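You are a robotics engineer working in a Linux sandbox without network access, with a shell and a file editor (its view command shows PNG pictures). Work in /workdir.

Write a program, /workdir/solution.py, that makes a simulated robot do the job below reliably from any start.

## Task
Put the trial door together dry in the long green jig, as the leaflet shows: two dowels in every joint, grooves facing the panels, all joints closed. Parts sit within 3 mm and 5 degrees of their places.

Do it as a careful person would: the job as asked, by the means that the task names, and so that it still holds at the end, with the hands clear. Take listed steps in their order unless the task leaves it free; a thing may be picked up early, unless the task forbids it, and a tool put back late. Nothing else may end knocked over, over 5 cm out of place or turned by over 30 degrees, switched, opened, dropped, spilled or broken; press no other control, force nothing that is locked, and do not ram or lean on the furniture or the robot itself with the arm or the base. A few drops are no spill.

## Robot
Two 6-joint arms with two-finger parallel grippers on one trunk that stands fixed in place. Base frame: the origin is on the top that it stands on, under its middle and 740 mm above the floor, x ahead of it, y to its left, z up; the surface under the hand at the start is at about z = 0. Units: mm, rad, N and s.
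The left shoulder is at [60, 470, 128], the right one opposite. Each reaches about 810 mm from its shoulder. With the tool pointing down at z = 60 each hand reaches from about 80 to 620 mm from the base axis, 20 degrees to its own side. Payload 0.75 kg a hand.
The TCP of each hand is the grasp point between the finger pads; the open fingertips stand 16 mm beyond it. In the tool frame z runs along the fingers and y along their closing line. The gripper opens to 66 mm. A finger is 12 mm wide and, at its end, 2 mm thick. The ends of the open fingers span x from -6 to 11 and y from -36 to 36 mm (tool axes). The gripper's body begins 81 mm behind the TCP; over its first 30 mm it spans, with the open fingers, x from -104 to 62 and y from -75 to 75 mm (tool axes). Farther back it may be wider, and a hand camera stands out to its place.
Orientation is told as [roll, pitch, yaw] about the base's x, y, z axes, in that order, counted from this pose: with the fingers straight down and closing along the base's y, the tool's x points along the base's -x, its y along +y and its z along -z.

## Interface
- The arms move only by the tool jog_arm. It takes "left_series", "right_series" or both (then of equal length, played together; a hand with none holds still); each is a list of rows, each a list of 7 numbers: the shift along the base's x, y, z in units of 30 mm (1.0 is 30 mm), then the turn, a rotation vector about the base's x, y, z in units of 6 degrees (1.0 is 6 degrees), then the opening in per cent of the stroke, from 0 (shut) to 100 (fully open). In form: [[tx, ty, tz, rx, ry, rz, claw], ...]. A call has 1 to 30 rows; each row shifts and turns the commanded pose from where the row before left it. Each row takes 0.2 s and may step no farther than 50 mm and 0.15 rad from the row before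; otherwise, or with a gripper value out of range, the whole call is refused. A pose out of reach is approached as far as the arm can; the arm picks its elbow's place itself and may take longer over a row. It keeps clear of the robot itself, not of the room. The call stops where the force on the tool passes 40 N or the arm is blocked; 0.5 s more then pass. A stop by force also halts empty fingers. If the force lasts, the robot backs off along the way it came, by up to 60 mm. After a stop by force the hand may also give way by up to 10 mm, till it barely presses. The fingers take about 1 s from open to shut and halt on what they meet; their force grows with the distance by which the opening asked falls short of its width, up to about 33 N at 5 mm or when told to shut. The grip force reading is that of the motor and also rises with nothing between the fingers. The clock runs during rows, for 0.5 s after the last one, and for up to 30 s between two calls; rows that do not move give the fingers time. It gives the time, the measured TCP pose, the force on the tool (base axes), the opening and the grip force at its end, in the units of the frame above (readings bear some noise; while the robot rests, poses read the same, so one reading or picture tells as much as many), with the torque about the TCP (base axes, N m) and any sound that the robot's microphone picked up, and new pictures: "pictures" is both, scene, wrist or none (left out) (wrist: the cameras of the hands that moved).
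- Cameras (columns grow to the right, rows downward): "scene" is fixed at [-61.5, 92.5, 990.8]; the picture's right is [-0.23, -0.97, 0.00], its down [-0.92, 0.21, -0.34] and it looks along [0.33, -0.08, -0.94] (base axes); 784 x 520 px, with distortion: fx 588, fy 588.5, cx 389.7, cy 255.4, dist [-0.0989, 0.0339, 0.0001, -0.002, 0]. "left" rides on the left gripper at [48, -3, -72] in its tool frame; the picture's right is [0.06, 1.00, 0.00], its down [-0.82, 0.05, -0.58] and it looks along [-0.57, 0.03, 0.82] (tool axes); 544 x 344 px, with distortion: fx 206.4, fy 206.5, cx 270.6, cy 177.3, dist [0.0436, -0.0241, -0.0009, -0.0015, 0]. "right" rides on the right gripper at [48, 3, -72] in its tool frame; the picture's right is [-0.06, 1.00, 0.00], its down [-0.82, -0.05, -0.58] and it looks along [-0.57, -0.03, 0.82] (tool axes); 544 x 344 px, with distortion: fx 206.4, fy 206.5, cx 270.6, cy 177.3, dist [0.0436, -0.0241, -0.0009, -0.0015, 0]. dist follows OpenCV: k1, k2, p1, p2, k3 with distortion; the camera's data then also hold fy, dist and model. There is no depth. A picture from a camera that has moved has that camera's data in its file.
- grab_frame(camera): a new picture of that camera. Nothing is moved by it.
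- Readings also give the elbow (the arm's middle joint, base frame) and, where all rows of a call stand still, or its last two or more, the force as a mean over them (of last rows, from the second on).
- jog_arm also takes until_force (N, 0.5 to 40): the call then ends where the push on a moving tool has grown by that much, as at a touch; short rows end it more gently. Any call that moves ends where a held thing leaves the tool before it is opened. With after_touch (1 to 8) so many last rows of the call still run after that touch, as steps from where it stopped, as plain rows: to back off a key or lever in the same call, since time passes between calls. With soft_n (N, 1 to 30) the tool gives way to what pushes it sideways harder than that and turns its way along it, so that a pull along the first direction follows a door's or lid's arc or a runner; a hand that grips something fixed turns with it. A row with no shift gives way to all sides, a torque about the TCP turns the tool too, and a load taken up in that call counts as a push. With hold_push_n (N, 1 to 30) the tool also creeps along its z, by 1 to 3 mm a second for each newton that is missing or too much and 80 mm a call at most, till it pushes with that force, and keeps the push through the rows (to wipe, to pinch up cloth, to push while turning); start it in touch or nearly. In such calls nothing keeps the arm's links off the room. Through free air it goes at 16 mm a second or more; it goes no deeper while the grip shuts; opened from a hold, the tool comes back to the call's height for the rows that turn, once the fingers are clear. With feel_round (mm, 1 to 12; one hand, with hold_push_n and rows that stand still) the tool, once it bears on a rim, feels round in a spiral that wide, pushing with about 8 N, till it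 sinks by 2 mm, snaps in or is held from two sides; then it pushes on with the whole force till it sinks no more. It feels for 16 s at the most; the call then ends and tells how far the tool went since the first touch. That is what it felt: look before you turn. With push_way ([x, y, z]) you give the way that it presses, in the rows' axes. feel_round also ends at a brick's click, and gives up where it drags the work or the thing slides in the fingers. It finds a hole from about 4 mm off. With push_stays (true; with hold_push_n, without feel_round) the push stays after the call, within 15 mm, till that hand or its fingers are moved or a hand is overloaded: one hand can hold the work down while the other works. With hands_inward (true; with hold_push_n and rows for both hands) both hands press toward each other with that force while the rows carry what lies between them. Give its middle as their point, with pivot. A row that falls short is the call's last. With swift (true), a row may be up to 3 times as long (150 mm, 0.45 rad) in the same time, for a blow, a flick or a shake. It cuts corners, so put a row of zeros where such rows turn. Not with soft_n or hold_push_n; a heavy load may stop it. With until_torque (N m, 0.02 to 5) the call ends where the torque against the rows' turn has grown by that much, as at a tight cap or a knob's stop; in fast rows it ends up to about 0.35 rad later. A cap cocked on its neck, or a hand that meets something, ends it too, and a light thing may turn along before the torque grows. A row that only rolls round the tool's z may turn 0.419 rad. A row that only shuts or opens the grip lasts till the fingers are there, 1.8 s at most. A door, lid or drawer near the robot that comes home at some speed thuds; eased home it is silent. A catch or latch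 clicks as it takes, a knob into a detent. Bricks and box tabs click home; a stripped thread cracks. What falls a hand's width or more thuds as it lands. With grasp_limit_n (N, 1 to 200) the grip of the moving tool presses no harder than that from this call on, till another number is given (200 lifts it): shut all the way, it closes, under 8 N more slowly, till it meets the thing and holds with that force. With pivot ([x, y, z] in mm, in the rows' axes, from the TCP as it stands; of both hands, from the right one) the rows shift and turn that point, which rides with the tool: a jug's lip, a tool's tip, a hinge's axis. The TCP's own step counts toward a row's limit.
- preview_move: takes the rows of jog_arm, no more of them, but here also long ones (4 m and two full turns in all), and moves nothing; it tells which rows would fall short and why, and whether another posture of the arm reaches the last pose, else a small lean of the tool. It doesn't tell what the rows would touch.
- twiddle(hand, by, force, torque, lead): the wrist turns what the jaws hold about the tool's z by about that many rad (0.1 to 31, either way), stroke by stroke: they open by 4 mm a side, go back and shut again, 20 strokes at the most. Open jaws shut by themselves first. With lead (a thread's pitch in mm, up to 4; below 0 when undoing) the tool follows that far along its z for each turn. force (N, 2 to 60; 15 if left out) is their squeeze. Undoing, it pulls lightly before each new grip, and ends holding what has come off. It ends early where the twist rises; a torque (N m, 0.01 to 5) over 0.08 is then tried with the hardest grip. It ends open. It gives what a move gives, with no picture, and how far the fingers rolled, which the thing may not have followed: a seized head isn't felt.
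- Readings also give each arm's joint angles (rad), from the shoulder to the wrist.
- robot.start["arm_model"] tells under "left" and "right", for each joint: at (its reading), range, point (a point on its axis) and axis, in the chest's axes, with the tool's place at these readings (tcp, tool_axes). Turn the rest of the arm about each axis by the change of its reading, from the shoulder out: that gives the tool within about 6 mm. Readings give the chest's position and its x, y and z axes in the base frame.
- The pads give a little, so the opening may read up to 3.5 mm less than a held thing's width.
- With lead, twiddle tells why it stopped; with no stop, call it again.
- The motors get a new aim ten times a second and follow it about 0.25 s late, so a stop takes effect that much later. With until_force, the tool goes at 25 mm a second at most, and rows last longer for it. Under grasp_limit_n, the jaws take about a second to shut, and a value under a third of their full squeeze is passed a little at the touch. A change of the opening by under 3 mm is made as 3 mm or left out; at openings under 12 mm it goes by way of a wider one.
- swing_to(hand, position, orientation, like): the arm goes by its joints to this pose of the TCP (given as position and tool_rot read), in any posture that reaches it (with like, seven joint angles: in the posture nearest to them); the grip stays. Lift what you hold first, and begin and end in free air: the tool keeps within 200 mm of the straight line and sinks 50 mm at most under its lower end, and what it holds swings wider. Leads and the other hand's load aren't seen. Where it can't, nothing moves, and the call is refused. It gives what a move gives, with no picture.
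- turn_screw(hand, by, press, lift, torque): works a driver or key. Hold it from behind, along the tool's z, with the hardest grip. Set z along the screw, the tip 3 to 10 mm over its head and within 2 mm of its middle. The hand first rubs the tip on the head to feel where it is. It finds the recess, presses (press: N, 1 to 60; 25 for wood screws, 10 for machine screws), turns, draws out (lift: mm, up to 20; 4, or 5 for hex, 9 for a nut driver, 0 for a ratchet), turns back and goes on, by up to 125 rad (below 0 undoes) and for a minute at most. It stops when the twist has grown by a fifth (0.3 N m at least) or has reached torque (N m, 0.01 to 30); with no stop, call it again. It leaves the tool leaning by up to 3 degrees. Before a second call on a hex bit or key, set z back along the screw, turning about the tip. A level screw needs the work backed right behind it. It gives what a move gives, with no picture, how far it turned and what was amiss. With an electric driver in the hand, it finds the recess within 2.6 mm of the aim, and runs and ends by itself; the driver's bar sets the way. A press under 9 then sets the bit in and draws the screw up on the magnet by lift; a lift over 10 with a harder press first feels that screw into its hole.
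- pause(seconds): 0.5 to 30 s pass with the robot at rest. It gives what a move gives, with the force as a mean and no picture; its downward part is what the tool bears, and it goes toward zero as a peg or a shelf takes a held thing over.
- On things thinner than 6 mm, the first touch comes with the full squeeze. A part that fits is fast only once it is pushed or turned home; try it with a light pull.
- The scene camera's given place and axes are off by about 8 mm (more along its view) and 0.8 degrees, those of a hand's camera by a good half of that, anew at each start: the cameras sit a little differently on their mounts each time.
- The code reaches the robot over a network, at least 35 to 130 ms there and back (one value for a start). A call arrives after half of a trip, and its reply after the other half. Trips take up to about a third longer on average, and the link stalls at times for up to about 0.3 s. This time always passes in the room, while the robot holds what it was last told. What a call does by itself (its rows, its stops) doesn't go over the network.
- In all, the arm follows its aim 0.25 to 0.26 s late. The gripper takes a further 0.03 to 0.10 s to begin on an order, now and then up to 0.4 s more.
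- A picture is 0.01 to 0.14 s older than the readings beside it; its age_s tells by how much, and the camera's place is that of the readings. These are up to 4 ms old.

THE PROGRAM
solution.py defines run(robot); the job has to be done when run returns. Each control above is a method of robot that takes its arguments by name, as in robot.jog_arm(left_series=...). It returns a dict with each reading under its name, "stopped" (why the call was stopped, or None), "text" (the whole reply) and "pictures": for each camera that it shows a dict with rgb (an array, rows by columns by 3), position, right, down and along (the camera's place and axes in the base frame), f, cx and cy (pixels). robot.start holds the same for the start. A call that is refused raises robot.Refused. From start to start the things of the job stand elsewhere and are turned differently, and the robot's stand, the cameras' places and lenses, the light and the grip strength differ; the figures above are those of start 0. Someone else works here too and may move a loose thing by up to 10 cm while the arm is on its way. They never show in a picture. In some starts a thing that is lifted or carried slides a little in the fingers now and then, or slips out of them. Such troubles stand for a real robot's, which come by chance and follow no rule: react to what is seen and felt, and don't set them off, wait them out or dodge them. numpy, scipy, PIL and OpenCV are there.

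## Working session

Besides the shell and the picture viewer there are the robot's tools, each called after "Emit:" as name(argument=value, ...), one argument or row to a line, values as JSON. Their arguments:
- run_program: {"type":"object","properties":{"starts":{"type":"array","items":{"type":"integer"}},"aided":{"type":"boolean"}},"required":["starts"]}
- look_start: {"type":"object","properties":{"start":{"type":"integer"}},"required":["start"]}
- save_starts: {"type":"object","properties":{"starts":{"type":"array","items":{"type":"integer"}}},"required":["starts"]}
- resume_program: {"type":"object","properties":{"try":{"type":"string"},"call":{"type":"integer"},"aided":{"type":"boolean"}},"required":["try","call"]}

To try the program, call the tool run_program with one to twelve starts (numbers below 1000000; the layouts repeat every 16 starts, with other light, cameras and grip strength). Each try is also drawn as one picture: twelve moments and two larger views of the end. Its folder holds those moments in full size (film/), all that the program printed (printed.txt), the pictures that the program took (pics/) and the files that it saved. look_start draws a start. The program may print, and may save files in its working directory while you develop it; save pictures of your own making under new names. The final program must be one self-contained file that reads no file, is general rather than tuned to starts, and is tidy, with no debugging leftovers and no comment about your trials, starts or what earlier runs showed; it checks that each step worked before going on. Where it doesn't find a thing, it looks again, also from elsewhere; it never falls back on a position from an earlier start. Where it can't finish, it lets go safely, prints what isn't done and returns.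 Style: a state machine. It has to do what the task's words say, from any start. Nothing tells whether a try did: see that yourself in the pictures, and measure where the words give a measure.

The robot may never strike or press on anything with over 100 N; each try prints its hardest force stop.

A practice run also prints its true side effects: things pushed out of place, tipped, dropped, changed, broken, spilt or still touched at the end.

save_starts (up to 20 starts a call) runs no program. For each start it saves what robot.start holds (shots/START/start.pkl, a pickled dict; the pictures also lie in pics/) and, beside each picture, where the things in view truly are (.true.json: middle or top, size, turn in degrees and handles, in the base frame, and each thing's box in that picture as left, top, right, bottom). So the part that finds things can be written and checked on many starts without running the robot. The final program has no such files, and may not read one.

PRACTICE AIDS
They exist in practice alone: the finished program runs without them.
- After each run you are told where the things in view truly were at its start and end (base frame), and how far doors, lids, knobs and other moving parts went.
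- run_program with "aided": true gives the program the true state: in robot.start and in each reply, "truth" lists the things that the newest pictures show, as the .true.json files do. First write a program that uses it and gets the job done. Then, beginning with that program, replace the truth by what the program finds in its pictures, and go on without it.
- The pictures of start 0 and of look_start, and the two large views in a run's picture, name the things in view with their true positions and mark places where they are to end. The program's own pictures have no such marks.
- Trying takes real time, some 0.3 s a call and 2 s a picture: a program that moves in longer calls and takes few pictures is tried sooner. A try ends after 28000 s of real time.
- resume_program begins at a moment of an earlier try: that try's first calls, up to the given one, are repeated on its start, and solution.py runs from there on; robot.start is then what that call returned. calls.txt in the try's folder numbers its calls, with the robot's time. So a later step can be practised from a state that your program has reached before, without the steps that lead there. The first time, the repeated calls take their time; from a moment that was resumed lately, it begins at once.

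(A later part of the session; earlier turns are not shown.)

```bash
cd /workdir && cat src/a_core.py src/b_shapes.py; cat dev/e_top.py; cat dev/go.py dev/go4.py; cat dev/mk.py; cat dev/rec.py
```

```text
"""Dry assembly of the trial door: two rails, three uprights, two panels and twelve dowels.

The shapes of the parts are known; their places are found in pictures.  One Kalman filter holds
the poses of all things together with the errors of the arms' joints and of the cameras' mounts,
and every picture refines it by the edges that it shows.  A state machine works down the leaflet.
Units are mm and rad.  Poses are 4 x 4 matrices in the base frame.
"""
from collections import Counter
from itertools import product, takewhile

import cv2
import numpy as np
from numpy.linalg import inv, norm
from scipy.spatial.distance import cdist
from scipy.spatial.transform import Rotation

# ---------------------------------------------------------------------------------- geometry

X, Y, Z = np.eye(3)
DEG = np.pi / 180


def rot(vector):
    return cv2.Rodrigues(np.asarray(vector, float))[0]


def rotvec(matrix):
    return Rotation.from_matrix(matrix[:3, :3]).as_rotvec()


def pose(position=(0, 0, 0), rotation=np.eye(3)):
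    T = np.eye(4)
    T[:3, :3], T[:3, 3] = rotation, position
    return T


def turn(vector, about=(0, 0, 0)):
    return pose(about - rot(vector) @ about, rot(vector))


def apply(T, points):
    return points @ T[:3, :3].T + T[:3, 3]


def adjoint(T):
    """Takes a small shift and turn from T's own axes into those that T is given in."""
    A = np.kron(np.eye(2), T[:3, :3])
    A[:3, 3:] = np.cross(T[:3, 3], T[:3, :3].T).T
    return A


def difference(goal, now):
    """The shift and the turn, in base axes, that lead from one pose to another."""
    return np.r_[goal[:3, 3] - now[:3, 3], rotvec(goal[:3, :3] @ now[:3, :3].T)]


def span(a, b):
    """How far apart two poses are, a turn being counted by the way that the wrist goes."""
    cosine = ((a[:3, :3] * b[:3, :3]).sum() - 1) / 2
    return max(norm(a[:3, 3] - b[:3, 3]), 220 * np.arccos(np.clip(cosine, -1, 1)))


def shifted(T, d):
    """The pose that has this difference from another."""
    return pose(T[:3, 3] + d[:3], rot(d[3:]) @ T[:3, :3])


def straight(start, goal, step):
    """Poses along the straight way to a goal, at most a step apart."""
    count = int(span(goal, start) / step) + 1
    return [shifted(start, difference(goal, start) * (k + 1) / count) for k in range(count)]


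def unit(v):
    return v / (norm(v, axis=-1, keepdims=True) + 1e-12)


def box_distance(points, half):
    """How far points lie outside a box round the origin; below zero inside it."""
    outside = np.abs(points) - half
    return norm(np.maximum(outside, 0), axis=-1) + np.minimum(outside.max(-1), 0)


def raised(T, height):
    return pose(height * Z) @ T


HALF_TURN = turn(Z * np.pi)

# -------------------------------------------------------------------------------- kinematics

SIDE = {"left": 1, "right": -1}
OTHER = {"left": "right", "right": "left"}
TOOL_DOWN = np.diag([-1.0, 1.0, -1.0])
UPPER_ARM, FOREARM, HAND = np.array([60.0, 0, 300]), 300.0, 199.7


def shoulder(hand):
    return np.array([60.0, 470 * SIDE[hand], 128])


def forward(hand, q):
    """The tool's pose, and for each of the six joints the twist of its axis (as columns)."""
    roll = -SIDE[hand] * Z
    links = (0 * Z, UPPER_ARM, FOREARM * Z, 0 * Z, 0 * Z, HAND * Z)
    point, R, points, axes = shoulder(hand), np.eye(3), [], []
    for axis, angle, link in zip((roll, Y, Y, roll, Y, roll), q, links):
        points.append(point)
        axes.append(R @ axis)
        R = R @ rot(axis * angle)
        point = point + R @ link
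    return pose(point, R), np.c_[np.cross(points, axes), axes].T


def effects(hand, q, point):
    """The shift of a point that rides with the tool, and the turn, that each joint gives (as columns)."""
    tool, axes = forward(hand, q)
    return adjoint(pose(-apply(tool, point))) @ axes


def inverse(hand, T):
    """Joint angles for a tool pose, elbow up; the arm is stretched toward what it cannot reach."""
    sign, upper = -SIDE[hand], norm(UPPER_ARM)
    wrist = T[:3, 3] - HAND * T[:3, 2] - shoulder(hand)
    bend = np.arccos(np.clip((wrist @ wrist - upper**2 - FOREARM**2) / (2 * upper * FOREARM), -1, 1))
    waist = np.arctan2(wrist[1], wrist[0])
    lean = np.arctan2(norm(wrist[:2]), wrist[2])
    lean -= np.arctan2(FOREARM * np.sin(bend), upper + FOREARM * np.cos(bend))
    crank = np.arctan2(UPPER_ARM[0], UPPER_ARM[2])
    R = (rot(Z * waist) @ rot(Y * (lean + bend))).T @ T[:3, :3]
    return np.array([sign * waist, lean - crank, bend + crank, sign * np.arctan2(R[1, 2], R[0, 2]),
                     np.arccos(np.clip(R[2, 2], -1, 1)), sign * np.arctan2(R[2, 1], -R[2, 0])])


def elbow(hand, q):
    return shoulder(hand) + rot(-SIDE[hand] * Z * q[0]) @ rot(Y * q[1]) @ UPPER_ARM


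def comfortable(hand, q, spare=0.0):
    """Whether a posture has so many degrees of travel to spare, and its elbow keeps off the wall on the left."""
    low, high = np.array([(26, -120, 15, -165), (150, 120, 121, 165)])
    within = (q[2:] / DEG > low + spare) & (q[2:] / DEG < high - spare)
    return within.all() and elbow(hand, q)[1] < 502


def read_pose(reply, hand):
    tilt = Rotation.from_euler("xyz", reply[hand + "_tool_rot"]).as_matrix()
    return pose(reply[hand + "_position"], tilt @ TOOL_DOWN)


def read_posture(reply, hand):
    """The joint readings, refined by the finer reading of the tool's pose."""
    q = np.delete(reply[hand + "_joint angles"], 2)
    weight = np.repeat([1 / 150, 2.0], 3)
    J, off = effects(hand, q, 0 * Z) * weight[:, None], difference(read_pose(reply, hand), forward(hand, q)[0])
    return q + np.linalg.solve(J.T @ J + np.eye(6), J.T @ (weight * off))


def pointing(heading, tilt=0.0):
    """The tool's axes when its camera looks toward a heading and the fingers are tilted that way too."""
    return rot(Z * heading * DEG) @ rot(-Y * tilt * DEG) @ TOOL_DOWN


# ------------------------------------------------------------------------------------ shapes
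# A shape's origin is the middle of its underside: x is through the door, y along it and z up.

THICK, WIDE, GROOVE_DEEP = 12.0, 42.0, 5.0
RAIL_LONG, RAIL_HIGH, UPRIGHT_LONG = 346.0, 42.0, 180.0
PANEL_THICK, PANEL_WIDE, PANEL_HIGH = 5.0, 118.0, 189.0
DOWEL_THICK, DOWEL_LONG = 6.0, 35.0
JOINTS, HOLES = (152.0, 0.0, -152.0), (10.0, -10.0)
RAIL_BORE, UPRIGHT_BORE = 15.0, 21.0
JIG_PLATE, JIG_FLOOR, JIG_TOP = 9.0, 12.0, 36.0
HOLDER_FLOOR, HOLDER_TOP = 5.0, 36.0
RACK_TOP, RACK_FLOOR, RACK_PITCH = 20.0, 8.0, 28.0

BENCH, WOOD, GREEN, WHITE, GREY, SAGE, HOLE, BEECH, VAGUE, BACKDROP = range(10)
COLOURS = np.array([(165, 125, 95), (195, 142, 80), (110, 150, 115), (240, 232, 222), (160, 152, 145),
                    (145, 170, 130), (40, 30, 20), (230, 190, 140), (0, 0, 0), (165, 125, 95)], float)


def box(paint, x, y, z):
    """Each extent is a pair of limits, or one number for a half width about zero."""
    return np.array([np.sort(e) if np.ndim(e) else (-e, e) for e in (x, y, z)], float).T, paint


def hole(y, z):
    return y, z - 0.05, z + 0.05, DOWEL_THICK / 2, HOLE


class Shape:
    """Boxes and upright cylinders (y, bottom, top, radius, paint), with points along their edges."""

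    def __init__(self, paint, boxes=(), pegs=()):
        self.paint, self.boxes, self.pegs = paint, list(boxes), list(pegs)
        limits = [b for b, _ in boxes] + [box(0, r, (y - r, y + r), (a, b))[0] for y, a, b, r, _ in pegs]
        self.limits = np.array([np.min(limits, (0, 1)), np.max(limits, (0, 1))])
        self.size = self.limits[1] - self.limits[0]
        self.footprint = np.ptp([b for b, p in boxes if p == paint] or limits, (0, 1))[:2]
        self.corners = np.stack(np.meshgrid(*self.limits.T), -1).reshape(-1, 3)
        points, ways = [], []
        for (low, high), _ in boxes:
            for axis in range(3):
                count = int((high - low)[axis] / 1.5)
                for u, v in ((0, 0), (0, 1), (1, 0), (1, 1)):
                    share = np.c_[(np.arange(count) + 0.5) / max(count, 1), np.full((count, 2), (u, v))]
                    points.append(low + np.roll(share, axis, 1) * (high - low))
                    ways.append(np.tile(np.eye(3)[axis], (count, 1)))
        ring = np.array([rot(Z * a) @ X for a in np.arange(24) * 15 * DEG])
        for y, _, top, radius, colour in pegs:
            if colour == HOLE:
                points.append(ring * radius + (0, y, top))
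                ways.append(np.cross(Z, ring))
        self.points = np.vstack(points + [np.zeros((0, 3))])
        self.ways = np.vstack(ways + [np.zeros((0, 3))])

    def distance(self, points):
        return box_distance(points - self.limits.mean(0), self.size / 2)

    def edges(self, eye):
        """Points on the edges and their directions; a dowel's outline depends on the eye's place."""
        points, ways = [self.points], [self.ways]
        for y, bottom, top, radius, colour in self.pegs:
            if colour == HOLE:
                continue
            toward = (eye - y * Y) * (1, 1, 0)
            half = np.arccos(min(radius / norm(toward), 1))
            heights = np.arange(bottom + 1, top - 0.5, 0.7)[:, None]
            for angle in (half, -half):
                points.append(y * Y + rot(Z * angle) @ unit(toward) * radius * 1.001 + heights * Z)
                ways.append(np.tile(Z, (len(heights), 1)))
            ring = np.array([rot(Z * a) @ unit(toward) for a in np.linspace(-1.2, 1.2, 9)])
            for level, sign in ((top, -1), (top, 1), (bottom, 1)):
                points.append(sign * ring * radius + (0, y, level))
                ways.append(np.cross(Z, ring))
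        return np.vstack(points), np.vstack(ways)

    def cast(self, eye, rays):
        """For each ray: how far along it the shape is hit, the paint there and the face's axis."""
        slope = 1 / np.where(np.abs(rays) < 1e-9, 1e-9, rays)
        depth, paint, face = np.full(len(rays), np.inf), np.zeros(len(rays), int), np.zeros(len(rays), int)

        def slabs(limits, rows):
            a, b = (limits[0] - eye) * slope[rows], (limits[1] - eye) * slope[rows]
            return np.minimum(a, b), np.maximum(a, b)

        def enter(near, far, colour):
            first = near.max(1)
            hit = (first < far.min(1)) & (first > 0) & (first < depth[rows])
            depth[rows[hit]], paint[rows[hit]], face[rows[hit]] = first[hit], colour, near.argmax(1)[hit]

        near, far = slabs(self.limits, slice(None))
        rows = np.flatnonzero(np.maximum(near.max(1), 0) < far.min(1))
        if len(rows):
            for limits, colour in self.boxes:
                enter(*slabs(limits, rows), colour)
            for y, bottom, top, radius, colour in self.pegs:
                near, far = slabs(np.array([bottom * Z, top * Z]), rows)
                flat, off = rays[rows, :2], eye[:2] - (0, y)
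                a, b = (flat**2).sum(1) + 1e-12, flat @ off
                root = np.sqrt(np.maximum(b * b - a * (off @ off - radius**2), 0))
                near[:, :2], far[:, :2] = ((-b - root) / a)[:, None], ((-b + root) / a)[:, None]
                enter(near, far, colour)
        return depth, paint, face


def rail_shape(groove_up):
    half, floor = RAIL_LONG / 2, RAIL_HIGH - GROOVE_DEEP
    cheeks = [box(WHITE, (3 * s, 6 * s), half, (0, RAIL_HIGH)) for s in (1, -1)]
    if not groove_up:
        return Shape(WHITE, cheeks + [box(WHITE, 3, half, (GROOVE_DEEP, RAIL_HIGH))])
    return Shape(WHITE, cheeks + [box(GREY, 3, half, (0, floor))],
                 [hole(y + dy, floor) for y in JOINTS for dy in HOLES])


def upright_shape(grooves):
    """A muntin has two grooves; a stile has one, on its +y side."""
    half = WIDE / 2
    core = (-half + GROOVE_DEEP * (grooves == 2), half - GROOVE_DEEP)
    cheeks = [box(WHITE, (3 * s, 6 * s), half, (0, UPRIGHT_LONG)) for s in (1, -1)]
    return Shape(WHITE, cheeks + [box(WHITE, 3, core, (0, UPRIGHT_LONG))],
                 [hole(y, UPRIGHT_LONG) for y in HOLES])


JIG = Shape(GREEN, [box(GREEN, 20.2, 200.2, (JIG_PLATE, JIG_TOP)), box(WOOD, 39.5, 200.2, (0, JIG_PLATE))]
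            + [box(VAGUE, x, y, (JIG_TOP, JIG_TOP + 0.1))
               for x, y in ((8.3, 175), (20, (174, 177.5)), (20, (-174, -177.5)))])
RACK = Shape(WOOD, [box(WOOD, 12, 175.5, (0, RACK_TOP))])
FULL_RACK = Shape(WOOD, RACK.boxes, [(RACK_PITCH * (i - 5.5), RACK_TOP, RACK_FLOOR + DOWEL_LONG - 0.7, DOWEL_THICK / 2,
                                      BEECH) for i in range(12)])
LOWER_RAIL, UPPER_RAIL = rail_shape(True), rail_shape(False)
STILE, MUNTIN = UPRIGHTS = upright_shape(1), upright_shape(2)
ANY_UPRIGHT = Shape(WHITE, [box(WHITE, THICK / 2, WIDE / 2, (0, UPRIGHT_LONG))], STILE.pegs)
PANEL = Shape(SAGE, [box(SAGE, PANEL_THICK / 2, PANEL_WIDE / 2, (0, PANEL_HIGH))])
DOWEL = Shape(BEECH, pegs=[(0, 0.7, DOWEL_LONG - 0.7, DOWEL_THICK / 2, BEECH)])

# The outline of the finger on the +y side as its camera sees it, from the pad's plane, in tool axes.
FINGER = np.array([(15.5, 14.6, -20), (8.2, 0.7, 16), (8.2, 0, 16), (-2, 0, 16), (-13.2, 3.1, -20)])
FINGERTIP, PALM = np.array([(3.0, 0, 16), (10, 0, -75)])
PALM_RIBS = np.array([(12.6, 0, -73), (-12.6, 0, -73)])  # the palm is open between them


def finger_outline(sign, opening):
    return (FINGER + Y * opening / 2) * (1, sign, 1)


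# Rows of balls (centre and radius) that cover a finger and the rest of the hand, in tool axes.
FINGER_BALLS = np.vstack([np.linspace(*row) for row in (
    ((1, 1.5, 13.5, 3), (-12, 13, -45, 11), 10), ((5, 1.5, 13.5, 3), (14, 13, -45, 11), 10),
    ((1, 9, -25, 8), (1, 14, -70, 13), 4), ((-12, 14, -65, 13), (14, 14, -65, 13), 2))])
HAND_BALLS = np.vstack([np.linspace(*row) for row in (
    ((-10, -65, -92, 13), (-10, 65, -92, 13), 9), ((10, -65, -92, 13), (10, 65, -92, 13), 9),
    ((53, 0, -81, 15), (25, 0, -100, 12), 3), ((-30, 0, -125, 34), (-80, 0, -128, 34), 3),
    ((0, 0, -125, 38), (0, 0, -HAND, 38), 4))])


def arm_balls(hand, q, opening):
    """Balls in the base frame that cover an arm."""
    tool, middle = forward(hand, q)[0], elbow(hand, q)
    finger = FINGER_BALLS + (0, opening / 2, 0, 0)
    balls = np.vstack([finger, finger * (1, -1, 1, 1), HAND_BALLS])
    balls[:, :3] = apply(tool, balls[:, :3])
    return np.vstack([balls, np.linspace(balls[-1], (*middle, 42), 9),
                      np.linspace((*middle, 50), (*shoulder(hand), 60), 6)])

def tops(job,label):
    w=job.world; pics=job.look(['left','right'],[job.done[0].body])
    ups=sorted([p for p in job.done if p.shape in UPRIGHTS],key=lambda p:-p.seat[1,3])
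    for p in ups: p.s=track(w,pics,p.body,(0.1,0.05,0.3,0.012,0.008,0.002),steady=True)
    s=track(w,pics,job.part,HELD_PLAY*2 if job.holding() else SEATED_PLAY[UPPER_RAIL],job.pinch() if job.holding() else (0,0,0)); out=[]
    for p in ups:
        t=apply(w.place(p.body),180*Z); rel=apply(inv(w.place(job.part)),t)-p.seat[1,3]*Y
        out.append('%s x%+.1f y%+.1f h%4.1f own%+.1f (%.2f)'%(p.name[0],rel[0],rel[1],-rel[2],apply(w.place(p.body)-job.seat(p),180*Z)[1],p.s))
    log('E',label,fd(job.miss(job.seat())),'%.2f'%job.done[0].body.share,' | '.join(out)); save(job)
@recorded
def run(robot):
    job=resume(robot); rig=job.rig; w=job.world
    if 'time_s' in robot.start: rig.take(robot.start)
    for p in job.todo+job.done: p.__dict__.setdefault('sideways',0)
    def until(test):
        while not test():
            job.visits[job.state]+=1
            try: job.state=getattr(job,job.state)()
            except Trouble as e: log('TROUBLE',e); job.state="let_go" if job.holding() and not job.pinched() else REMEDIES.get(job.state,job.state)
    until(lambda: job.state=='poise')
    hand=job.hand; tip=job.in_tool
    def say(t): log('E',t,fd(job.miss(job.seat())),rig.force(hand))
    for d in (8,3.2):
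        job.settle(lambda: pose(d*Y)@job.poised(),0*Z,(0.4,0.6)); tops(job,'poised')
        rig.sweep(hand, rig.sink(hand, tip(), job.height()-11), tip()); say('down %.1f'%d); tops(job,'down')
        rig.sweep(hand, rig.sink(hand, tip(), 0.5), tip(), (), 6); say('6N'); tops(job,'6N')
        rig.sweep(hand, rig.sink(hand, tip(), 0.5), tip(), (1.2,0), 6); say('6N sway'); tops(job,'6N sway')
        rig.relax(hand); h=job.height()
        for y in (3,6,0):
            rig.go(hand,job.tool_for(job.seat()@pose((0,d+y,h))),step=0.5); say('slide %d'%y); tops(job,'slid')
        rig.relax(hand)
        rig.go(hand, raised(w.tool(hand), 20-job.height()), step=1); say('up'); tops(job,'up')
@recorded
def run(robot):
    if 'RESUME' in globals():
        job=resume(robot)
        if 'time_s' in robot.start: job.rig.take(robot.start)
    else: job=Job(robot)
    try: job.run()
    finally:
        print('state',job.state,job.piece and job.piece.name,'done',len(job.done))
@recorded
def run(robot):
    job=resume(robot)
    if 'time_s' in robot.start: job.rig.take(robot.start)
    n=len(job.done); job.todo=job.todo[:1]
    job.inspect=None; del job.inspect
    Job.inspect=lambda s:"report"
    try: job.run()
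    finally:
        print('state',job.state,job.piece and job.piece.name,'done',len(job.done))
"""mk.py script [try call]: builds solution.py from src, the recorder and a dev script."""
import sys,glob,pickle,base64
s=''.join(open(f).read() for f in sorted(glob.glob('/workdir/src/[a-z]_*.py')))
if len(sys.argv)>1:
    s+=open('/workdir/dev/rec.py').read()+open(sys.argv[1]).read()
if len(sys.argv)>2:
    ck=pickle.loads(b''.join(open(f,'rb').read() for f in sorted(glob.glob(f'/workdir/runs/{sys.argv[2]}/ck.*'))))[1]; n=int(sys.argv[3])
    s+='\nRESUME=(%d,%r)\n'%(n,base64.b64encode(ck[n]))
open('/workdir/solution.py','w').write(s); compile(s,'solution','exec')


import pickle, time, traceback, io, base64, zlib
np.set_printoptions(precision=2,suppress=True,linewidth=200)
_LOG=open('log.txt','w')
_REC=[]
_BASE=[0]
_T0=[0]; CAP=4800
def ncall(): return _BASE[0]+len(_REC)-1
def log(*a): print('[%d]'%ncall(),*a,file=_LOG,flush=True)
def fmt(T): return '%s %s'%(np.round(T[:3,3],1),np.round(Rotation.from_matrix(T[:3,:3]).as_euler('xyz',degrees=True),2))
def fd(d): return np.round(np.r_[d[:3],d[3:]/DEG],2)
def extra(t): return [l for l in t.split('\n') if not l.startswith(('left_','right_','chest','time_s')) and 'joints allow' not in l]
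class Recorder:
    def __init__(s,robot): s._r=robot; s.start=robot.start; s.Refused=robot.Refused; _REC.append(('start',{},robot.start))
    def __getattr__(s,n):
        def f(**k):
            if len(_REC)<3: _T0[0]=time.time()
            if time.time()-_T0[0]>CAP: raise SystemError('real time is up')
            r=getattr(s._r,n)(**k); _REC.append((n,k,r))
            if r.get('stopped'): log('STOP',r['stopped'][:150])
            return r
        return f
class _P(pickle.Pickler):
    def persistent_id(s,o):
        if isinstance(o,Recorder): return 'ROBOT'
        if isinstance(o,Shape) or (isinstance(o,type) and o.__module__==Shape.__module__):
            return next(k for k,v in globals().items() if v is o)
def dumps(o):
    b=io.BytesIO(); _P(b).dump(o); return zlib.compress(b.getvalue(),1)
_CK={}
def save(o,name=''):
    _CK[ncall()]=dumps(o); log('CHECKPOINT',name)
def resume(robot):
    class U(pickle.Unpickler):
        def persistent_load(s,k): return robot if k=='ROBOT' else globals()[k]
    _BASE[0]=RESUME[0]
    return U(io.BytesIO(zlib.decompress(base64.b64decode(RESUME[1])))).load()
def _pack():
    out=[]
    for n,k,r in _REC:
        r=dict(r); r['pictures']={c:dict(p,rgb=cv2.imencode('.png',np.ascontiguousarray(p['rgb']))[1]) for c,p in (r.get('pictures') or {}).items()}
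        out.append((n,k,r))
    for name,o in (('rec',out),('ck',(_BASE[0],_CK))):
        b=pickle.dumps(o)
        for i in range(0,len(b),30000000): open('%s.%02d'%(name,i//30000000),'wb').write(b[i:i+30000000])
def recorded(main):
    def run(robot):
        t0=time.time()
        try: main(Recorder(robot))
        except Exception: log(traceback.format_exc()); print(traceback.format_exc()[-300:])
        log('real',time.time()-t0); _pack()
    return run
PEEK=False
def peek(job):
    if PEEK and job.piece.support.shape is not LOWER_RAIL or job.piece.shape is UPPER_RAIL:
        for h in (OTHER[job.hand],job.hand): job.rig.robot.grab_frame(camera=h)
        save(job)
def note(label,value):
    log(label,value); return value
def wider(body,caution,r):
    if r[0]<r[1]-1e-6: log('    wider',body.shape.size[1],round(np.exp((r[1]-r[0])/caution)),round(r[1],2))
    return r
Body.share=1.0
```

```bash
cd /workdir && python3 dev/top.py 053 2>&1 | cut -c1-260 | head -90; cat dev/top.py
```

```text
053_start61 S y+0.8 L13.8 M11.5 R9.2 | R y-0.4 L13.9 M11.0 R8.2
      13.3/8.2 11.1/7.9 9.9/7.8 9.7/7.5 9.5/7.2 8.4/6.2 5.9/4.8 4.4/2.5 2.6/1.1 1.7/1.0 1.8/1.1
053_start62 S y+0.2 L8.2 M8.7 R9.2 | R y+1.1 L8.4 M9.0 R9.6
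      10.7/9.6 10.5/9.6 10.4/9.6 10.1/9.4 9.9/9.4 10.0/9.3 9.5/9.4 9.8/9.2 9.6/9.2 9.5/9.0 9.4/9.3
053_start63 S y-0.3 L12.0 M9.8 R7.6 | R y-0.7 L11.1 M9.2 R7.3
      13.0/7.9 12.2/6.7 11.7/4.9 10.5/1.8 9.6/1.5 7.8/1.7 5.8/1.6 3.9/1.6 2.8/1.4 1.8/1.2 1.9/1.2
053_start64 S y+1.1 L8.8 M8.3 R7.9 | R y+0.8 L8.6 M7.8 R7.0
      10.8/8.9 10.2/9.1 10.0/8.8 9.8/8.7 9.6/8.5 9.2/8.6 9.2/8.7 9.5/8.4 9.4/8.4 9.3/8.7 9.2/8.6
053_start65 S y+0.7 L13.1 M11.5 R9.9 | R y-2.1 L12.0 M11.2 R10.4
      12.6/10.8 11.4/10.8 10.2/10.7 9.8/10.6 9.7/10.5 9.5/10.3 9.3/9.8 9.3/9.9 9.5/9.9 9.5/9.8 9.4/1.8
053_start68 S y+0.3 L12.2 M11.0 R9.9 | R y-1.2 L10.2 M8.6 R7.0
      9.1/7.3 7.6/4.0 5.7/0.9 3.1/0.7 1.8/0.6 1.8/0.6
053_start69 S y+0.2 L12.1 M11.1 R10.0 | R y-1.1 L11.8 M11.0 R10.3
      12.6/10.4 11.8/10.3 10.7/10.3 9.4/10.3 7.3/10.2 5.9/9.3 3.0/1.3 1.8/1.1 1.2/1.3 1.2/1.2
053_start70 S y-0.2 L9.3 M9.3 R9.4 | R y+0.7 L9.3 M9.3 R9.4
      9.3/9.9 9.0/9.2 8.8/8.8 8.4/8.3 7.9/7.8 2.1/0.5 1.1/-0.2 1.0/-0.1
053_start71 S y-0.4 L11.8 M9.4 R7.0 | R y-0.7 L11.7 M9.3 R6.9
      12.2/7.4 11.9/7.2 11.1/4.0 10.6/1.7 9.6/1.2 6.3/1.2 4.1/1.3 3.3/1.1 0.4/1.1 0.2/1.3
053_start74 S y+0.7 L13.5 M10.2 R6.8 | R y-0.6 L13.1 M9.9 R6.8
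      13.1/8.0 10.5/7.7 8.0/6.7 6.9/5.5 4.7/3.9 1.8/1.0 1.0/0.8 0.9/0.6
import sys,re,glob
for pre in sys.argv[1:]:
  for d in sorted(glob.glob(f'/workdir/runs/{pre}_*')):
    L=open(d+'/log.txt').read().split('\n')
    i=[k for k,l in enumerate(L) if 'CHECKPOINT thread' in l]
    if not i: continue
    out=[];P=[]
    for l in L[i[0]:]:
        n=lambda s:[float(x) for x in re.findall(r'-?\d+\.?\d*',s)]
        if ' seen ' in l or 'RESULT' in l or 'threaded' in l:
            v=n(l[l.index(' [')+1:])[:6]; t=v[3]*2.65
            out.append('%s y%+.1f L%.1f M%.1f R%.1f'%('T' if 'thre' in l else 'S' if 'seen' in l else 'R',v[1],v[2]+t,v[2],v[2]-t))
        if ' press ' in l and 'CHECK' not in l and 'TROUBLE' not in l and len(P)<11:
            g=re.findall(r'\[([^\]]*)\]',l); P.append('%.1f/%.1f'%(n(g[2])[2],n(g[4])[2]))
    print(d[-11:],' | '.join(out[1:3])); print('     ',' '.join(P))
```

```bash
cd /workdir && grep ' E ' runs/056*/log.txt | cut -c1-220; ls runs | tail -20
```

```text
[1041] E poised [-0.36  6.57 16.9   0.27  0.24  0.01] 0.00 l x+0.9 y-7.0 h17.6 own-0.4 (0.70) | m x+0.4 y-5.6 h16.9 own+1.1 (0.98) | r x+0.9 y-6.2 h16.2 own+0.4 (0.75)
[1042] E down 8.0 [ 0.25  7.31 12.34 -0.06  0.49  0.01] [-0.98 -2.1   1.81]
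[1044] E down [ 0.36  7.24 12.08 -0.03  0.54 -0.01] 0.60 l x-0.2 y-7.6 h12.0 own-0.3 (0.76) | m x-0.1 y-6.1 h12.1 own+1.1 (0.95) | r x+0.2 y-6.8 h12.3 own+0.4 (0.79)
[1045] E 6N [ 1.64  7.79 11.82  0.17  0.49 -0.23] [-1.72 -4.17  5.68]
[1047] E 6N [ 1.54  7.57 11.68  0.07  0.49 -0.21] 0.33 l x-0.4 y-7.6 h11.8 own+0.0 (0.77) | m x+0.1 y-6.4 h11.6 own+1.2 (0.92) | r x-0.3 y-6.9 h11.6 own+0.7 (0.76)
[1048] E 6N sway [ 3.27  8.6  10.83  0.36  0.73 -0.45] [-0.57 -2.53  9.26]
[1050] E 6N sway [ 3.29  8.4  10.85  0.38  0.71 -0.41] 0.40 l x-0.6 y-7.6 h11.8 own+0.8 (0.73) | m x+0.1 y-7.2 h10.7 own+1.3 (0.90) | r x+0.1 y-7.1 h10.0 own+1.4 (0.76)
[1052] E slide 3 [ 3.58 10.23 11.62  0.05 -0.31 -0.27] [ -5.64 -11.63  -5.35]
[1054] E slid [ 3.69 10.28 11.58  0.26 -0.25 -0.31] 0.40 l x-0.5 y-8.3 h12.3 own+2.0 (0.75) | m x+0.2 y-9.8 h11.4 own+0.5 (0.96) | r x-0.0 y-9.0 h11.0 own+1.4 (0.78)
[1055] E slide 6 [ 4.16 12.02 12.52  0.13 -0.39 -0.3 ] [ -4.49 -11.41  -2.17]
[1057] E slid [ 4.   12.13 12.33  0.06 -0.31 -0.3 ] 0.44 l x-0.3 y-8.9 h12.5 own+3.2 (0.72) | m x+0.8 y-12.3 h12.2 own-0.1 (0.89) | r x-0.1 y-11.0 h12.4 own+1.1 (0.70)
[1058] E slide 0 [ 0.5   8.71 11.14  0.06 -0.11  0.1 ] [ 6.72 10.79  3.81]
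[1060] E slid [ 0.98  9.08 11.04  0.48 -0.06 -0.04] 0.82 l x-0.0 y-8.5 h12.2 own+0.6 (0.87) | m x+0.5 y-10.4 h10.7 own-1.3 (0.94) | r x+1.8 y-8.5 h 9.8 own+0.7 (0.66)
[1062] E up [ 1.41  9.02 14.05 -0.04  0.    0.21] [ -6.4  -10.1   -9.72]
[1064] E up [ 1.73  9.5  14.28  0.95  0.07  0.1 ] 0.56 l x+2.3 y-13.0 h16.0 own-3.3 (0.73) | m x+0.6 y-11.3 h13.8 own-1.6 (0.94) | r x+0.5 y-9.6 h11.6 own+0.1 (0.76)
[1101] E poised [ 0.75  3.14 20.93  3.81 -1.28 -0.19] 0.80 l x+0.4 y-11.2 h30.4 own-6.4 (0.58) | m x-1.6 y-4.7 h19.7 own-0.3 (0.95) | r x+0.0 y-5.4 h10.3 own-1.2 (0.76)
[1102] E down 3.2 [ 2.79  7.03 11.1   3.36 -0.99 -0.23] [ 4.95  6.62 12.64]
[1104] E down [ 2.85  5.88  9.93  0.8  -0.95 -0.18] 0.73 l x-0.3 y-8.8 h12.1 own-2.8 (0.71) | m x-2.5 y+0.3 h 8.5 own+6.3 (0.95) | r x-1.2 y-7.5 h 7.6 own-1.5 (0.73)
[1105] E 6N [ 4.12  5.92 10.    1.   -0.97 -0.29] [0.47 0.37 9.49]
[1107] E 6N [ 4.13  5.75 10.37  0.58 -1.01 -0.24] 0.45 l x-0.4 y-8.3 h12.0 own-2.5 (0.77) | m x-2.3 y+1.7 h 9.1 own+7.5 (0.97) | r x-0.6 y-7.1 h 8.5 own-1.3 (0.88)
[1108] E 6N sway [ 4.41  6.3   8.94  0.55 -0.81 -0.14] [-5.76 -9.53  0.89]
[1110] E 6N sway [ 4.45  6.21  9.1   0.14 -0.77 -0.14] 0.82 l x-0.1 y-8.8 h 9.7 own-2.6 (0.77) | m x-2.2 y+1.5 h 7.9 own+7.7 (0.90) | r x-0.3 y-8.2 h 8.5 own-2.0 (0.90)
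[1112] E slide 3 [-0.44  5.13  9.78 -0.14 -0.21 -0.04] [ 3.48  5.91 -0.34]
[1114] E slid [-0.12  5.53 10.01  0.26 -0.17 -0.13] 0.65 l x+0.6 y-9.1 h10.9 own-3.5 (0.66) | m x-0.8 y-2.7 h 8.8 own+2.9 (0.92) | r x+1.2 y-8.0 h 8.9 own-2.4 (0.67)
[1115] E slide 6 [ 1.6   7.77  9.92  0.1  -0.12 -0.16] [ -6.04 -13.46  -6.69]
[1117] E slid [ 1.91  7.99  9.8   0.14 -0.11 -0.24] 0.70 l x+0.1 y-9.5 h10.4 own-1.5 (0.74) | m x-1.0 y-4.0 h 8.5 own+4.0 (0.96) | r x-0.5 y-10.9 h 9.1 own-2.9 (0.64)
[1118] E slide 0 [-0.69  4.89 11.58  0.34  0.06  0.19] [ 6.23 13.19  4.75]
[1120] E slid [-0.31  5.28 11.79  0.94  0.08  0.09] 0.55 l x+0.5 y-9.0 h14.5 own-3.5 (0.80) | m x-0.9 y-3.7 h10.3 own+1.8 (0.93) | r x-0.0 y-8.5 h 8.8 own-3.0 (0.60)
[1122] E up [-0.18  5.42 17.99  0.86  0.08  0.28] [ -5.78 -10.58  -8.48]
[1124] E up [ 0.2   5.93 18.54  2.71  0.08  0.19] 0.50 l x+0.7 y-9.6 h26.0 own-2.6 (0.77) | m x-0.7 y-3.4 h16.9 own+3.4 (0.97) | r x-1.6 y-11.3 h10.7 own-4.7 (0.75)
053_start67
053_start68
053_start69
053_start70
053_start71
053_start74
054_start61
054_start62
054_start64
054_start65
054_start69
055_start61
055_start63
055_start64
055_start65
055_start68
055_start70
055_start71
055_start74
056_start27
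```

```bash
cd /workdir && cat dev/rel.py; cat dev/rd.py; cat dev/sh.py; timeout 500 python3 dev/rel.py 053_start61 053_start62 053_start63 053_start64 053_start65 053_start68 053_start69 053_start70 053_start71 053_start74 2>&1 | cut -c1-220
```

```text
"""rel.py runs: each upright's top against its bores in the top rail, at every look from the top rail's poise on"""
exec(open('/workdir/dev/dbg.py').read())
log=save=peek=lambda *a:0
for name in sys.argv[1:]:
    r=Run(name); P=set(r.pics()); print(name)
    L=open(f'/workdir/runs/{name}/log.txt').read().split('\n')
    a=[int(l[1:l.index(']')]) for l in L if 'CHECKPOINT lower top rail' in l][0]
    ns=sorted({int(l[1:l.index(']')]) for l in L if ('look load' in l or 'look door' in l) and int(l[1:l.index(']')])>=a})
    for n in ns[:4]:
        j=r.state(n); w=j.world; pics=[r.pic(k,w) for k in (n-1,n)]; out=[]
        top=[b for b in w.bodies if b.shape is UPPER_RAIL][0]
        ups=sorted([p for p in j.done if p.shape in UPRIGHTS],key=lambda p:-p.seat[1,3])
        for p in ups: p.s=track(w,pics,p.body,(0.1,0.1,0.1,0.012,0.008,0.004),steady=True)
        for p in ups:
            t=apply(w.place(p.body),180*Z); rel=apply(inv(w.place(top)),t)-p.seat[1,3]*Y
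            out.append('%s x%+.1f y%+.1f h%4.1f own%+.1f (%.2f)'%(p.name[0],rel[0],rel[1],-rel[2],apply(w.place(p.body)-j.seat(p),180*Z)[1],p.s))
        print('  ',n,' | '.join(out))
"""rd.py run hand from to: readings of one hand"""
exec(open('/workdir/dev/dbg.py').read())
r=Run(sys.argv[1]); h=sys.argv[2]
for n in range(int(sys.argv[3]),int(sys.argv[4])+1):
    d=r[n]
    if d['call']=='grab_frame': continue
    j=r.state(n); w=j.world; w.moved(h,read_posture(d,h))
    print(n,d['call'][:5],len(d['args'].get(h+'_series',[])),fmt(w.tool(h)),'F',np.round(d[h+'_ft_force']),'w',d[h+'_grip_width'],'q',np.round(w.q[h]/DEG),' '.join(extra(d['text']))[:150])
"""sh.py run cols scale call... : overlays of the world as it stood after each picture (call suffixed r = raw)"""
exec(open('/workdir/dev/dbg.py').read()); exec(open('/workdir/dev/x0.py').read())
r=Run(sys.argv[1]); ims=[]; sc=float(sys.argv[3])
for a in sys.argv[4:]:
    a,*c=a.split(':'); n=max(r.pics(0,int(a.rstrip('r')))); p=r.pic(n)
    if a.endswith('r'): im=cv2.resize(p.rgb,None,fx=sc,fy=sc,interpolation=cv2.INTER_CUBIC)
    else:
        s=r.state(n+(n+1 in r.pics(n,n+1))); w=getattr(s,'w',None) or s.world; w.mask(p); im=overlay(w,p,sc)
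    if c: c=list(map(int,c[0].split(','))); im=crop(im,c[:2],c[2:],sc)
    ims.append(label(im,n))
sheet(ims,int(sys.argv[2]))
053_start61
   966 l x+0.4 y-0.5 h21.3 own-1.4 (0.78) | m x+0.7 y-0.4 h20.0 own-1.3 (0.88) | r x+0.6 y+1.0 h19.0 own+0.1 (0.79)
   975 l x+0.4 y-2.6 h13.7 own-1.5 (0.65) | m x-0.1 y-1.4 h11.3 own-0.4 (0.91) | r x-2.3 y-2.1 h 9.1 own-1.1 (0.60)
   981 l x+0.2 y-2.1 h13.7 own-1.5 (0.76) | m x+0.2 y-1.1 h11.0 own-0.5 (0.86) | r x+0.3 y+0.0 h 8.3 own+0.6 (0.72)
   1038 l x+0.2 y-0.2 h 0.0 own-0.2 (0.89) | m x+0.0 y+0.4 h 0.0 own+0.4 (0.83) | r x-0.7 y+0.2 h-0.0 own+0.2 (0.71)
053_start62
   1044 l x+0.9 y+0.1 h19.1 own+0.0 (0.65) | m x+1.0 y+0.4 h18.7 own+0.4 (0.96) | r x+9.0 y+0.3 h18.3 own+0.3 (0.68)
   1053 l x-0.7 y-0.7 h 8.3 own-0.5 (0.59) | m x-1.2 y+1.1 h 8.8 own+1.4 (0.95) | r x+7.2 y-0.3 h 9.5 own+0.0 (0.81)
   1059 l x-0.0 y-1.7 h 8.6 own-0.7 (0.67) | m x+0.1 y-0.9 h 9.1 own-0.0 (0.93) | r x+0.8 y-2.0 h 9.8 own-1.0 (0.71)
   1143 l x+0.8 y-0.8 h-0.1 own-0.8 (0.88) | m x+0.2 y+0.6 h 0.0 own+0.6 (0.84) | r x+0.9 y+2.1 h 0.0 own+2.1 (0.61)
053_start63
   990 l x+1.0 y+0.8 h20.6 own-0.5 (0.76) | m x+0.3 y+2.1 h18.8 own+0.8 (0.98) | r x-1.3 y+0.5 h16.9 own-0.8 (0.59)
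   999 l x-0.2 y-0.9 h12.0 own-1.0 (0.66) | m x-0.5 y+0.6 h 9.8 own+0.6 (0.95) | r x-2.3 y-0.6 h 7.5 own-0.6 (0.61)
   1005 l x-1.0 y-0.1 h10.9 own-0.2 (0.59) | m x-0.0 y-0.1 h 9.1 own-0.1 (0.95) | r x-0.8 y-0.9 h 7.2 own-1.0 (0.81)
   1062 l x+0.6 y+0.7 h-0.1 own+0.7 (0.69) | m x+0.5 y-0.4 h 0.0 own-0.4 (0.86) | r x-1.1 y-0.9 h-0.0 own-0.9 (0.68)
053_start64
   1048 l x+0.3 y+0.3 h20.4 own-0.3 (0.69) | m x-0.6 y+1.3 h19.3 own+0.7 (0.96) | r x+4.2 y+0.7 h17.8 own+0.2 (0.56)
   1057 l x+0.3 y-1.9 h 8.6 own-0.8 (0.56) | m x-0.7 y-0.5 h 8.4 own+0.6 (0.94) | r x+3.7 y-1.0 h 8.0 own+0.2 (0.00)
   1063 l x+0.1 y-2.0 h 8.6 own-0.8 (0.64) | m x+0.7 y-1.6 h 8.0 own-0.5 (0.94) | r x+5.5 y+0.4 h 6.9 own+1.6 (0.70)
   1153 l x-1.4 y+6.0 h 0.2 own+6.0 (0.42) | m x+2.7 y+3.6 h 0.1 own+3.6 (0.77) | r x+1.3 y+2.6 h 0.0 own+2.6 (0.69)
053_start65
   883 l x+0.1 y+0.7 h16.6 own+0.1 (0.86) | m x+0.6 y+0.8 h16.5 own+0.2 (0.98) | r x+0.2 y+0.7 h16.6 own+0.1 (0.92)
   892 l x+1.4 y-0.4 h13.1 own+0.4 (0.82) | m x+1.1 y-0.6 h11.4 own+0.2 (0.98) | r x+0.9 y-0.7 h 9.9 own+0.2 (0.85)
   898 l x+0.3 y+2.6 h12.1 own+0.8 (0.76) | m x+0.3 y+2.6 h11.2 own+0.8 (0.95) | r x+0.9 y+3.2 h10.2 own+1.4 (0.81)
   1012 l x-0.7 y+2.0 h 9.2 own+1.8 (0.75) | m x-0.4 y+1.7 h 6.0 own+1.5 (0.95) | r x+0.8 y+0.5 h 2.4 own+0.2 (0.86)
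053_start68
   1056 l x+1.0 y+0.3 h19.2 own-0.5 (0.72) | m x+0.8 y+1.2 h17.9 own+0.4 (0.98) | r x-0.5 y+0.6 h16.6 own-0.2 (0.67)
   1065 l x+0.3 y-1.0 h12.1 own-0.5 (0.68) | m x-0.0 y+0.2 h11.0 own+0.6 (0.98) | r x-0.3 y-0.4 h 9.9 own+0.1 (0.88)
   1071 l x-1.1 y+0.1 h10.2 own-0.6 (0.66) | m x-0.4 y+0.3 h 8.4 own-0.4 (0.80) | r x+1.1 y+1.4 h 6.2 own+0.7 (0.72)
   1113 l x+0.9 y-0.9 h-0.2 own-0.9 (0.85) | m x+0.3 y+0.2 h 0.0 own+0.2 (0.83) | r x-1.8 y-0.8 h 0.1 own-0.8 (0.71)
053_start69
   968 l x+0.8 y+1.0 h18.0 own-0.1 (0.90) | m x+0.2 y+1.1 h17.8 own+0.0 (0.98) | r x-0.3 y+1.2 h18.0 own+0.1 (0.85)
   977 l x+0.5 y-0.1 h12.2 own+0.3 (0.82) | m x+0.4 y+0.2 h10.9 own+0.6 (0.95) | r x+0.4 y-0.5 h10.0 own-0.2 (0.77)
   983 l x+0.1 y+1.3 h11.8 own+0.5 (0.84) | m x+0.0 y+1.4 h11.0 own+0.5 (0.94) | r x+0.5 y+2.6 h10.3 own+1.7 (0.71)
   1037 l x+0.8 y+0.8 h-0.0 own+0.8 (0.91) | m x+0.6 y+0.4 h 0.0 own+0.4 (0.86) | r x+1.1 y+0.1 h 0.0 own+0.1 (0.78)
053_start70
   965 l x+0.8 y+0.5 h20.2 own-0.8 (0.92) | m x+0.1 y+1.6 h19.1 own+0.4 (0.98) | r x-1.3 y+0.7 h18.0 own-0.6 (0.63)
   974 l x-0.0 y-1.0 h 9.3 own-1.1 (0.83) | m x+0.1 y+1.1 h 9.3 own+1.0 (0.99) | r x-0.0 y-0.4 h 9.5 own-0.5 (0.64)
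   980 l x-0.3 y-1.5 h 9.2 own-0.8 (0.81) | m x+0.2 y-1.4 h 9.5 own-0.7 (0.87) | r x+0.4 y-0.4 h 9.9 own+0.3 (0.87)
   1028 l x+0.3 y-0.4 h 0.0 own-0.4 (0.92) | m x-0.3 y+0.9 h 0.0 own+0.9 (0.86) | r x-0.2 y+0.6 h 0.0 own+0.6 (0.86)
053_start71
   1034 l x+0.4 y-0.2 h19.1 own-0.4 (0.79) | m x+0.6 y+0.3 h18.0 own+0.0 (0.95) | r x+1.8 y+0.9 h16.8 own+0.7 (0.71)
   1043 l x-0.4 y-0.8 h11.8 own-0.9 (0.72) | m x+0.7 y-0.0 h 9.5 own-0.2 (0.96) | r x+2.0 y+0.5 h 7.2 own+0.4 (0.85)
   1049 l x-0.7 y-0.7 h11.6 own-0.6 (0.78) | m x+0.5 y-0.1 h 9.3 own-0.1 (0.78) | r x+1.3 y+0.4 h 7.2 own+0.5 (0.75)
   1103 l x-0.1 y-0.9 h 0.0 own-0.9 (0.85) | m x-0.2 y+0.1 h 0.0 own+0.1 (0.83) | r x-1.6 y-1.1 h 0.0 own-1.1 (0.66)
053_start74
   966 l x-0.1 y+1.9 h19.2 own+0.8 (0.79) | m x+0.5 y+1.3 h18.6 own+0.2 (0.98) | r x-4.1 y+0.7 h17.9 own-0.4 (0.65)
   975 l x+0.4 y-0.7 h13.5 own+0.2 (0.71) | m x+0.1 y-0.2 h10.1 own+0.7 (0.98) | r x-2.0 y-1.1 h 6.7 own-0.2 (0.67)
   981 l x+0.1 y-0.1 h13.1 own+0.3 (0.70) | m x+0.2 y-0.2 h10.0 own+0.3 (0.94) | r x-1.9 y-1.1 h 6.7 own-0.7 (0.55)
   1029 l x+0.4 y+0.0 h-0.1 own+0.0 (0.84) | m x+0.3 y+0.3 h 0.0 own+0.3 (0.86) | r x-0.1 y+0.2 h 0.0 own+0.2 (0.67)
```

```bash
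cd /workdir && dev/lq 053_start65 866 900 | cut -c1-200; python3 dev/sh.py 053_start65 2 1.8 882 883 891 892 897 898
```

```text
[870] tops [array([1.77, 0.06, 0. ]), array([2.26, 0.07, 0.02]), array([ 2.05, 0.02, -0.05])]
[870] align [ 0.8 -0.98 1.9 -0.12 0.27 -0.28]
[877] tops [array([ 1.74, 0.02, -0.01]), array([2.17, 0.07, 0.03]), array([ 1.92, 0.06, -0.06])]
[877] align [ 0.59 -0.51 -0. -0.17 0.52 -0.2 ]
[883] wider 118.0 25 0.69
[883] wider 42.0 5 0.91
[883] tops [array([ 1.71, 0.01, -0.03]), array([2.21, 0.08, 0.04]), array([ 0.82, 0.05, -0.05])]
[883] align [ 0.41 0.12 -1.46 -0.37 0.9 -0.12]
[884] lower [ 1.73 0.55 12.64 -0.21 0.96 -0.11] [-4.25 -6.74 -1.62]
[885] lower () [ 1.95 1.19 11.83 -0.34 1.11 -0.07] [-0.6 -2.45 6.6 ]
[885] ## thread top rail t=2131
[889] threaded [-0.31 1.51 10.68 0.72 -0.11 0.26] [ 0.49 -0.87 3.76]
[892] tops [array([ 1.51, 0.1 , -0.01]), array([1.62, 0.12, 0.06]), array([ 1.21, 0.04, -0.05])]
[892] seen [ 0.33 0.72 11.5 0.61 -0.14 0.16]
[898] RESULT top rail [ 1.1 -2.14 11.2 0.32 0.32 0.01] 0.88 1.2
```

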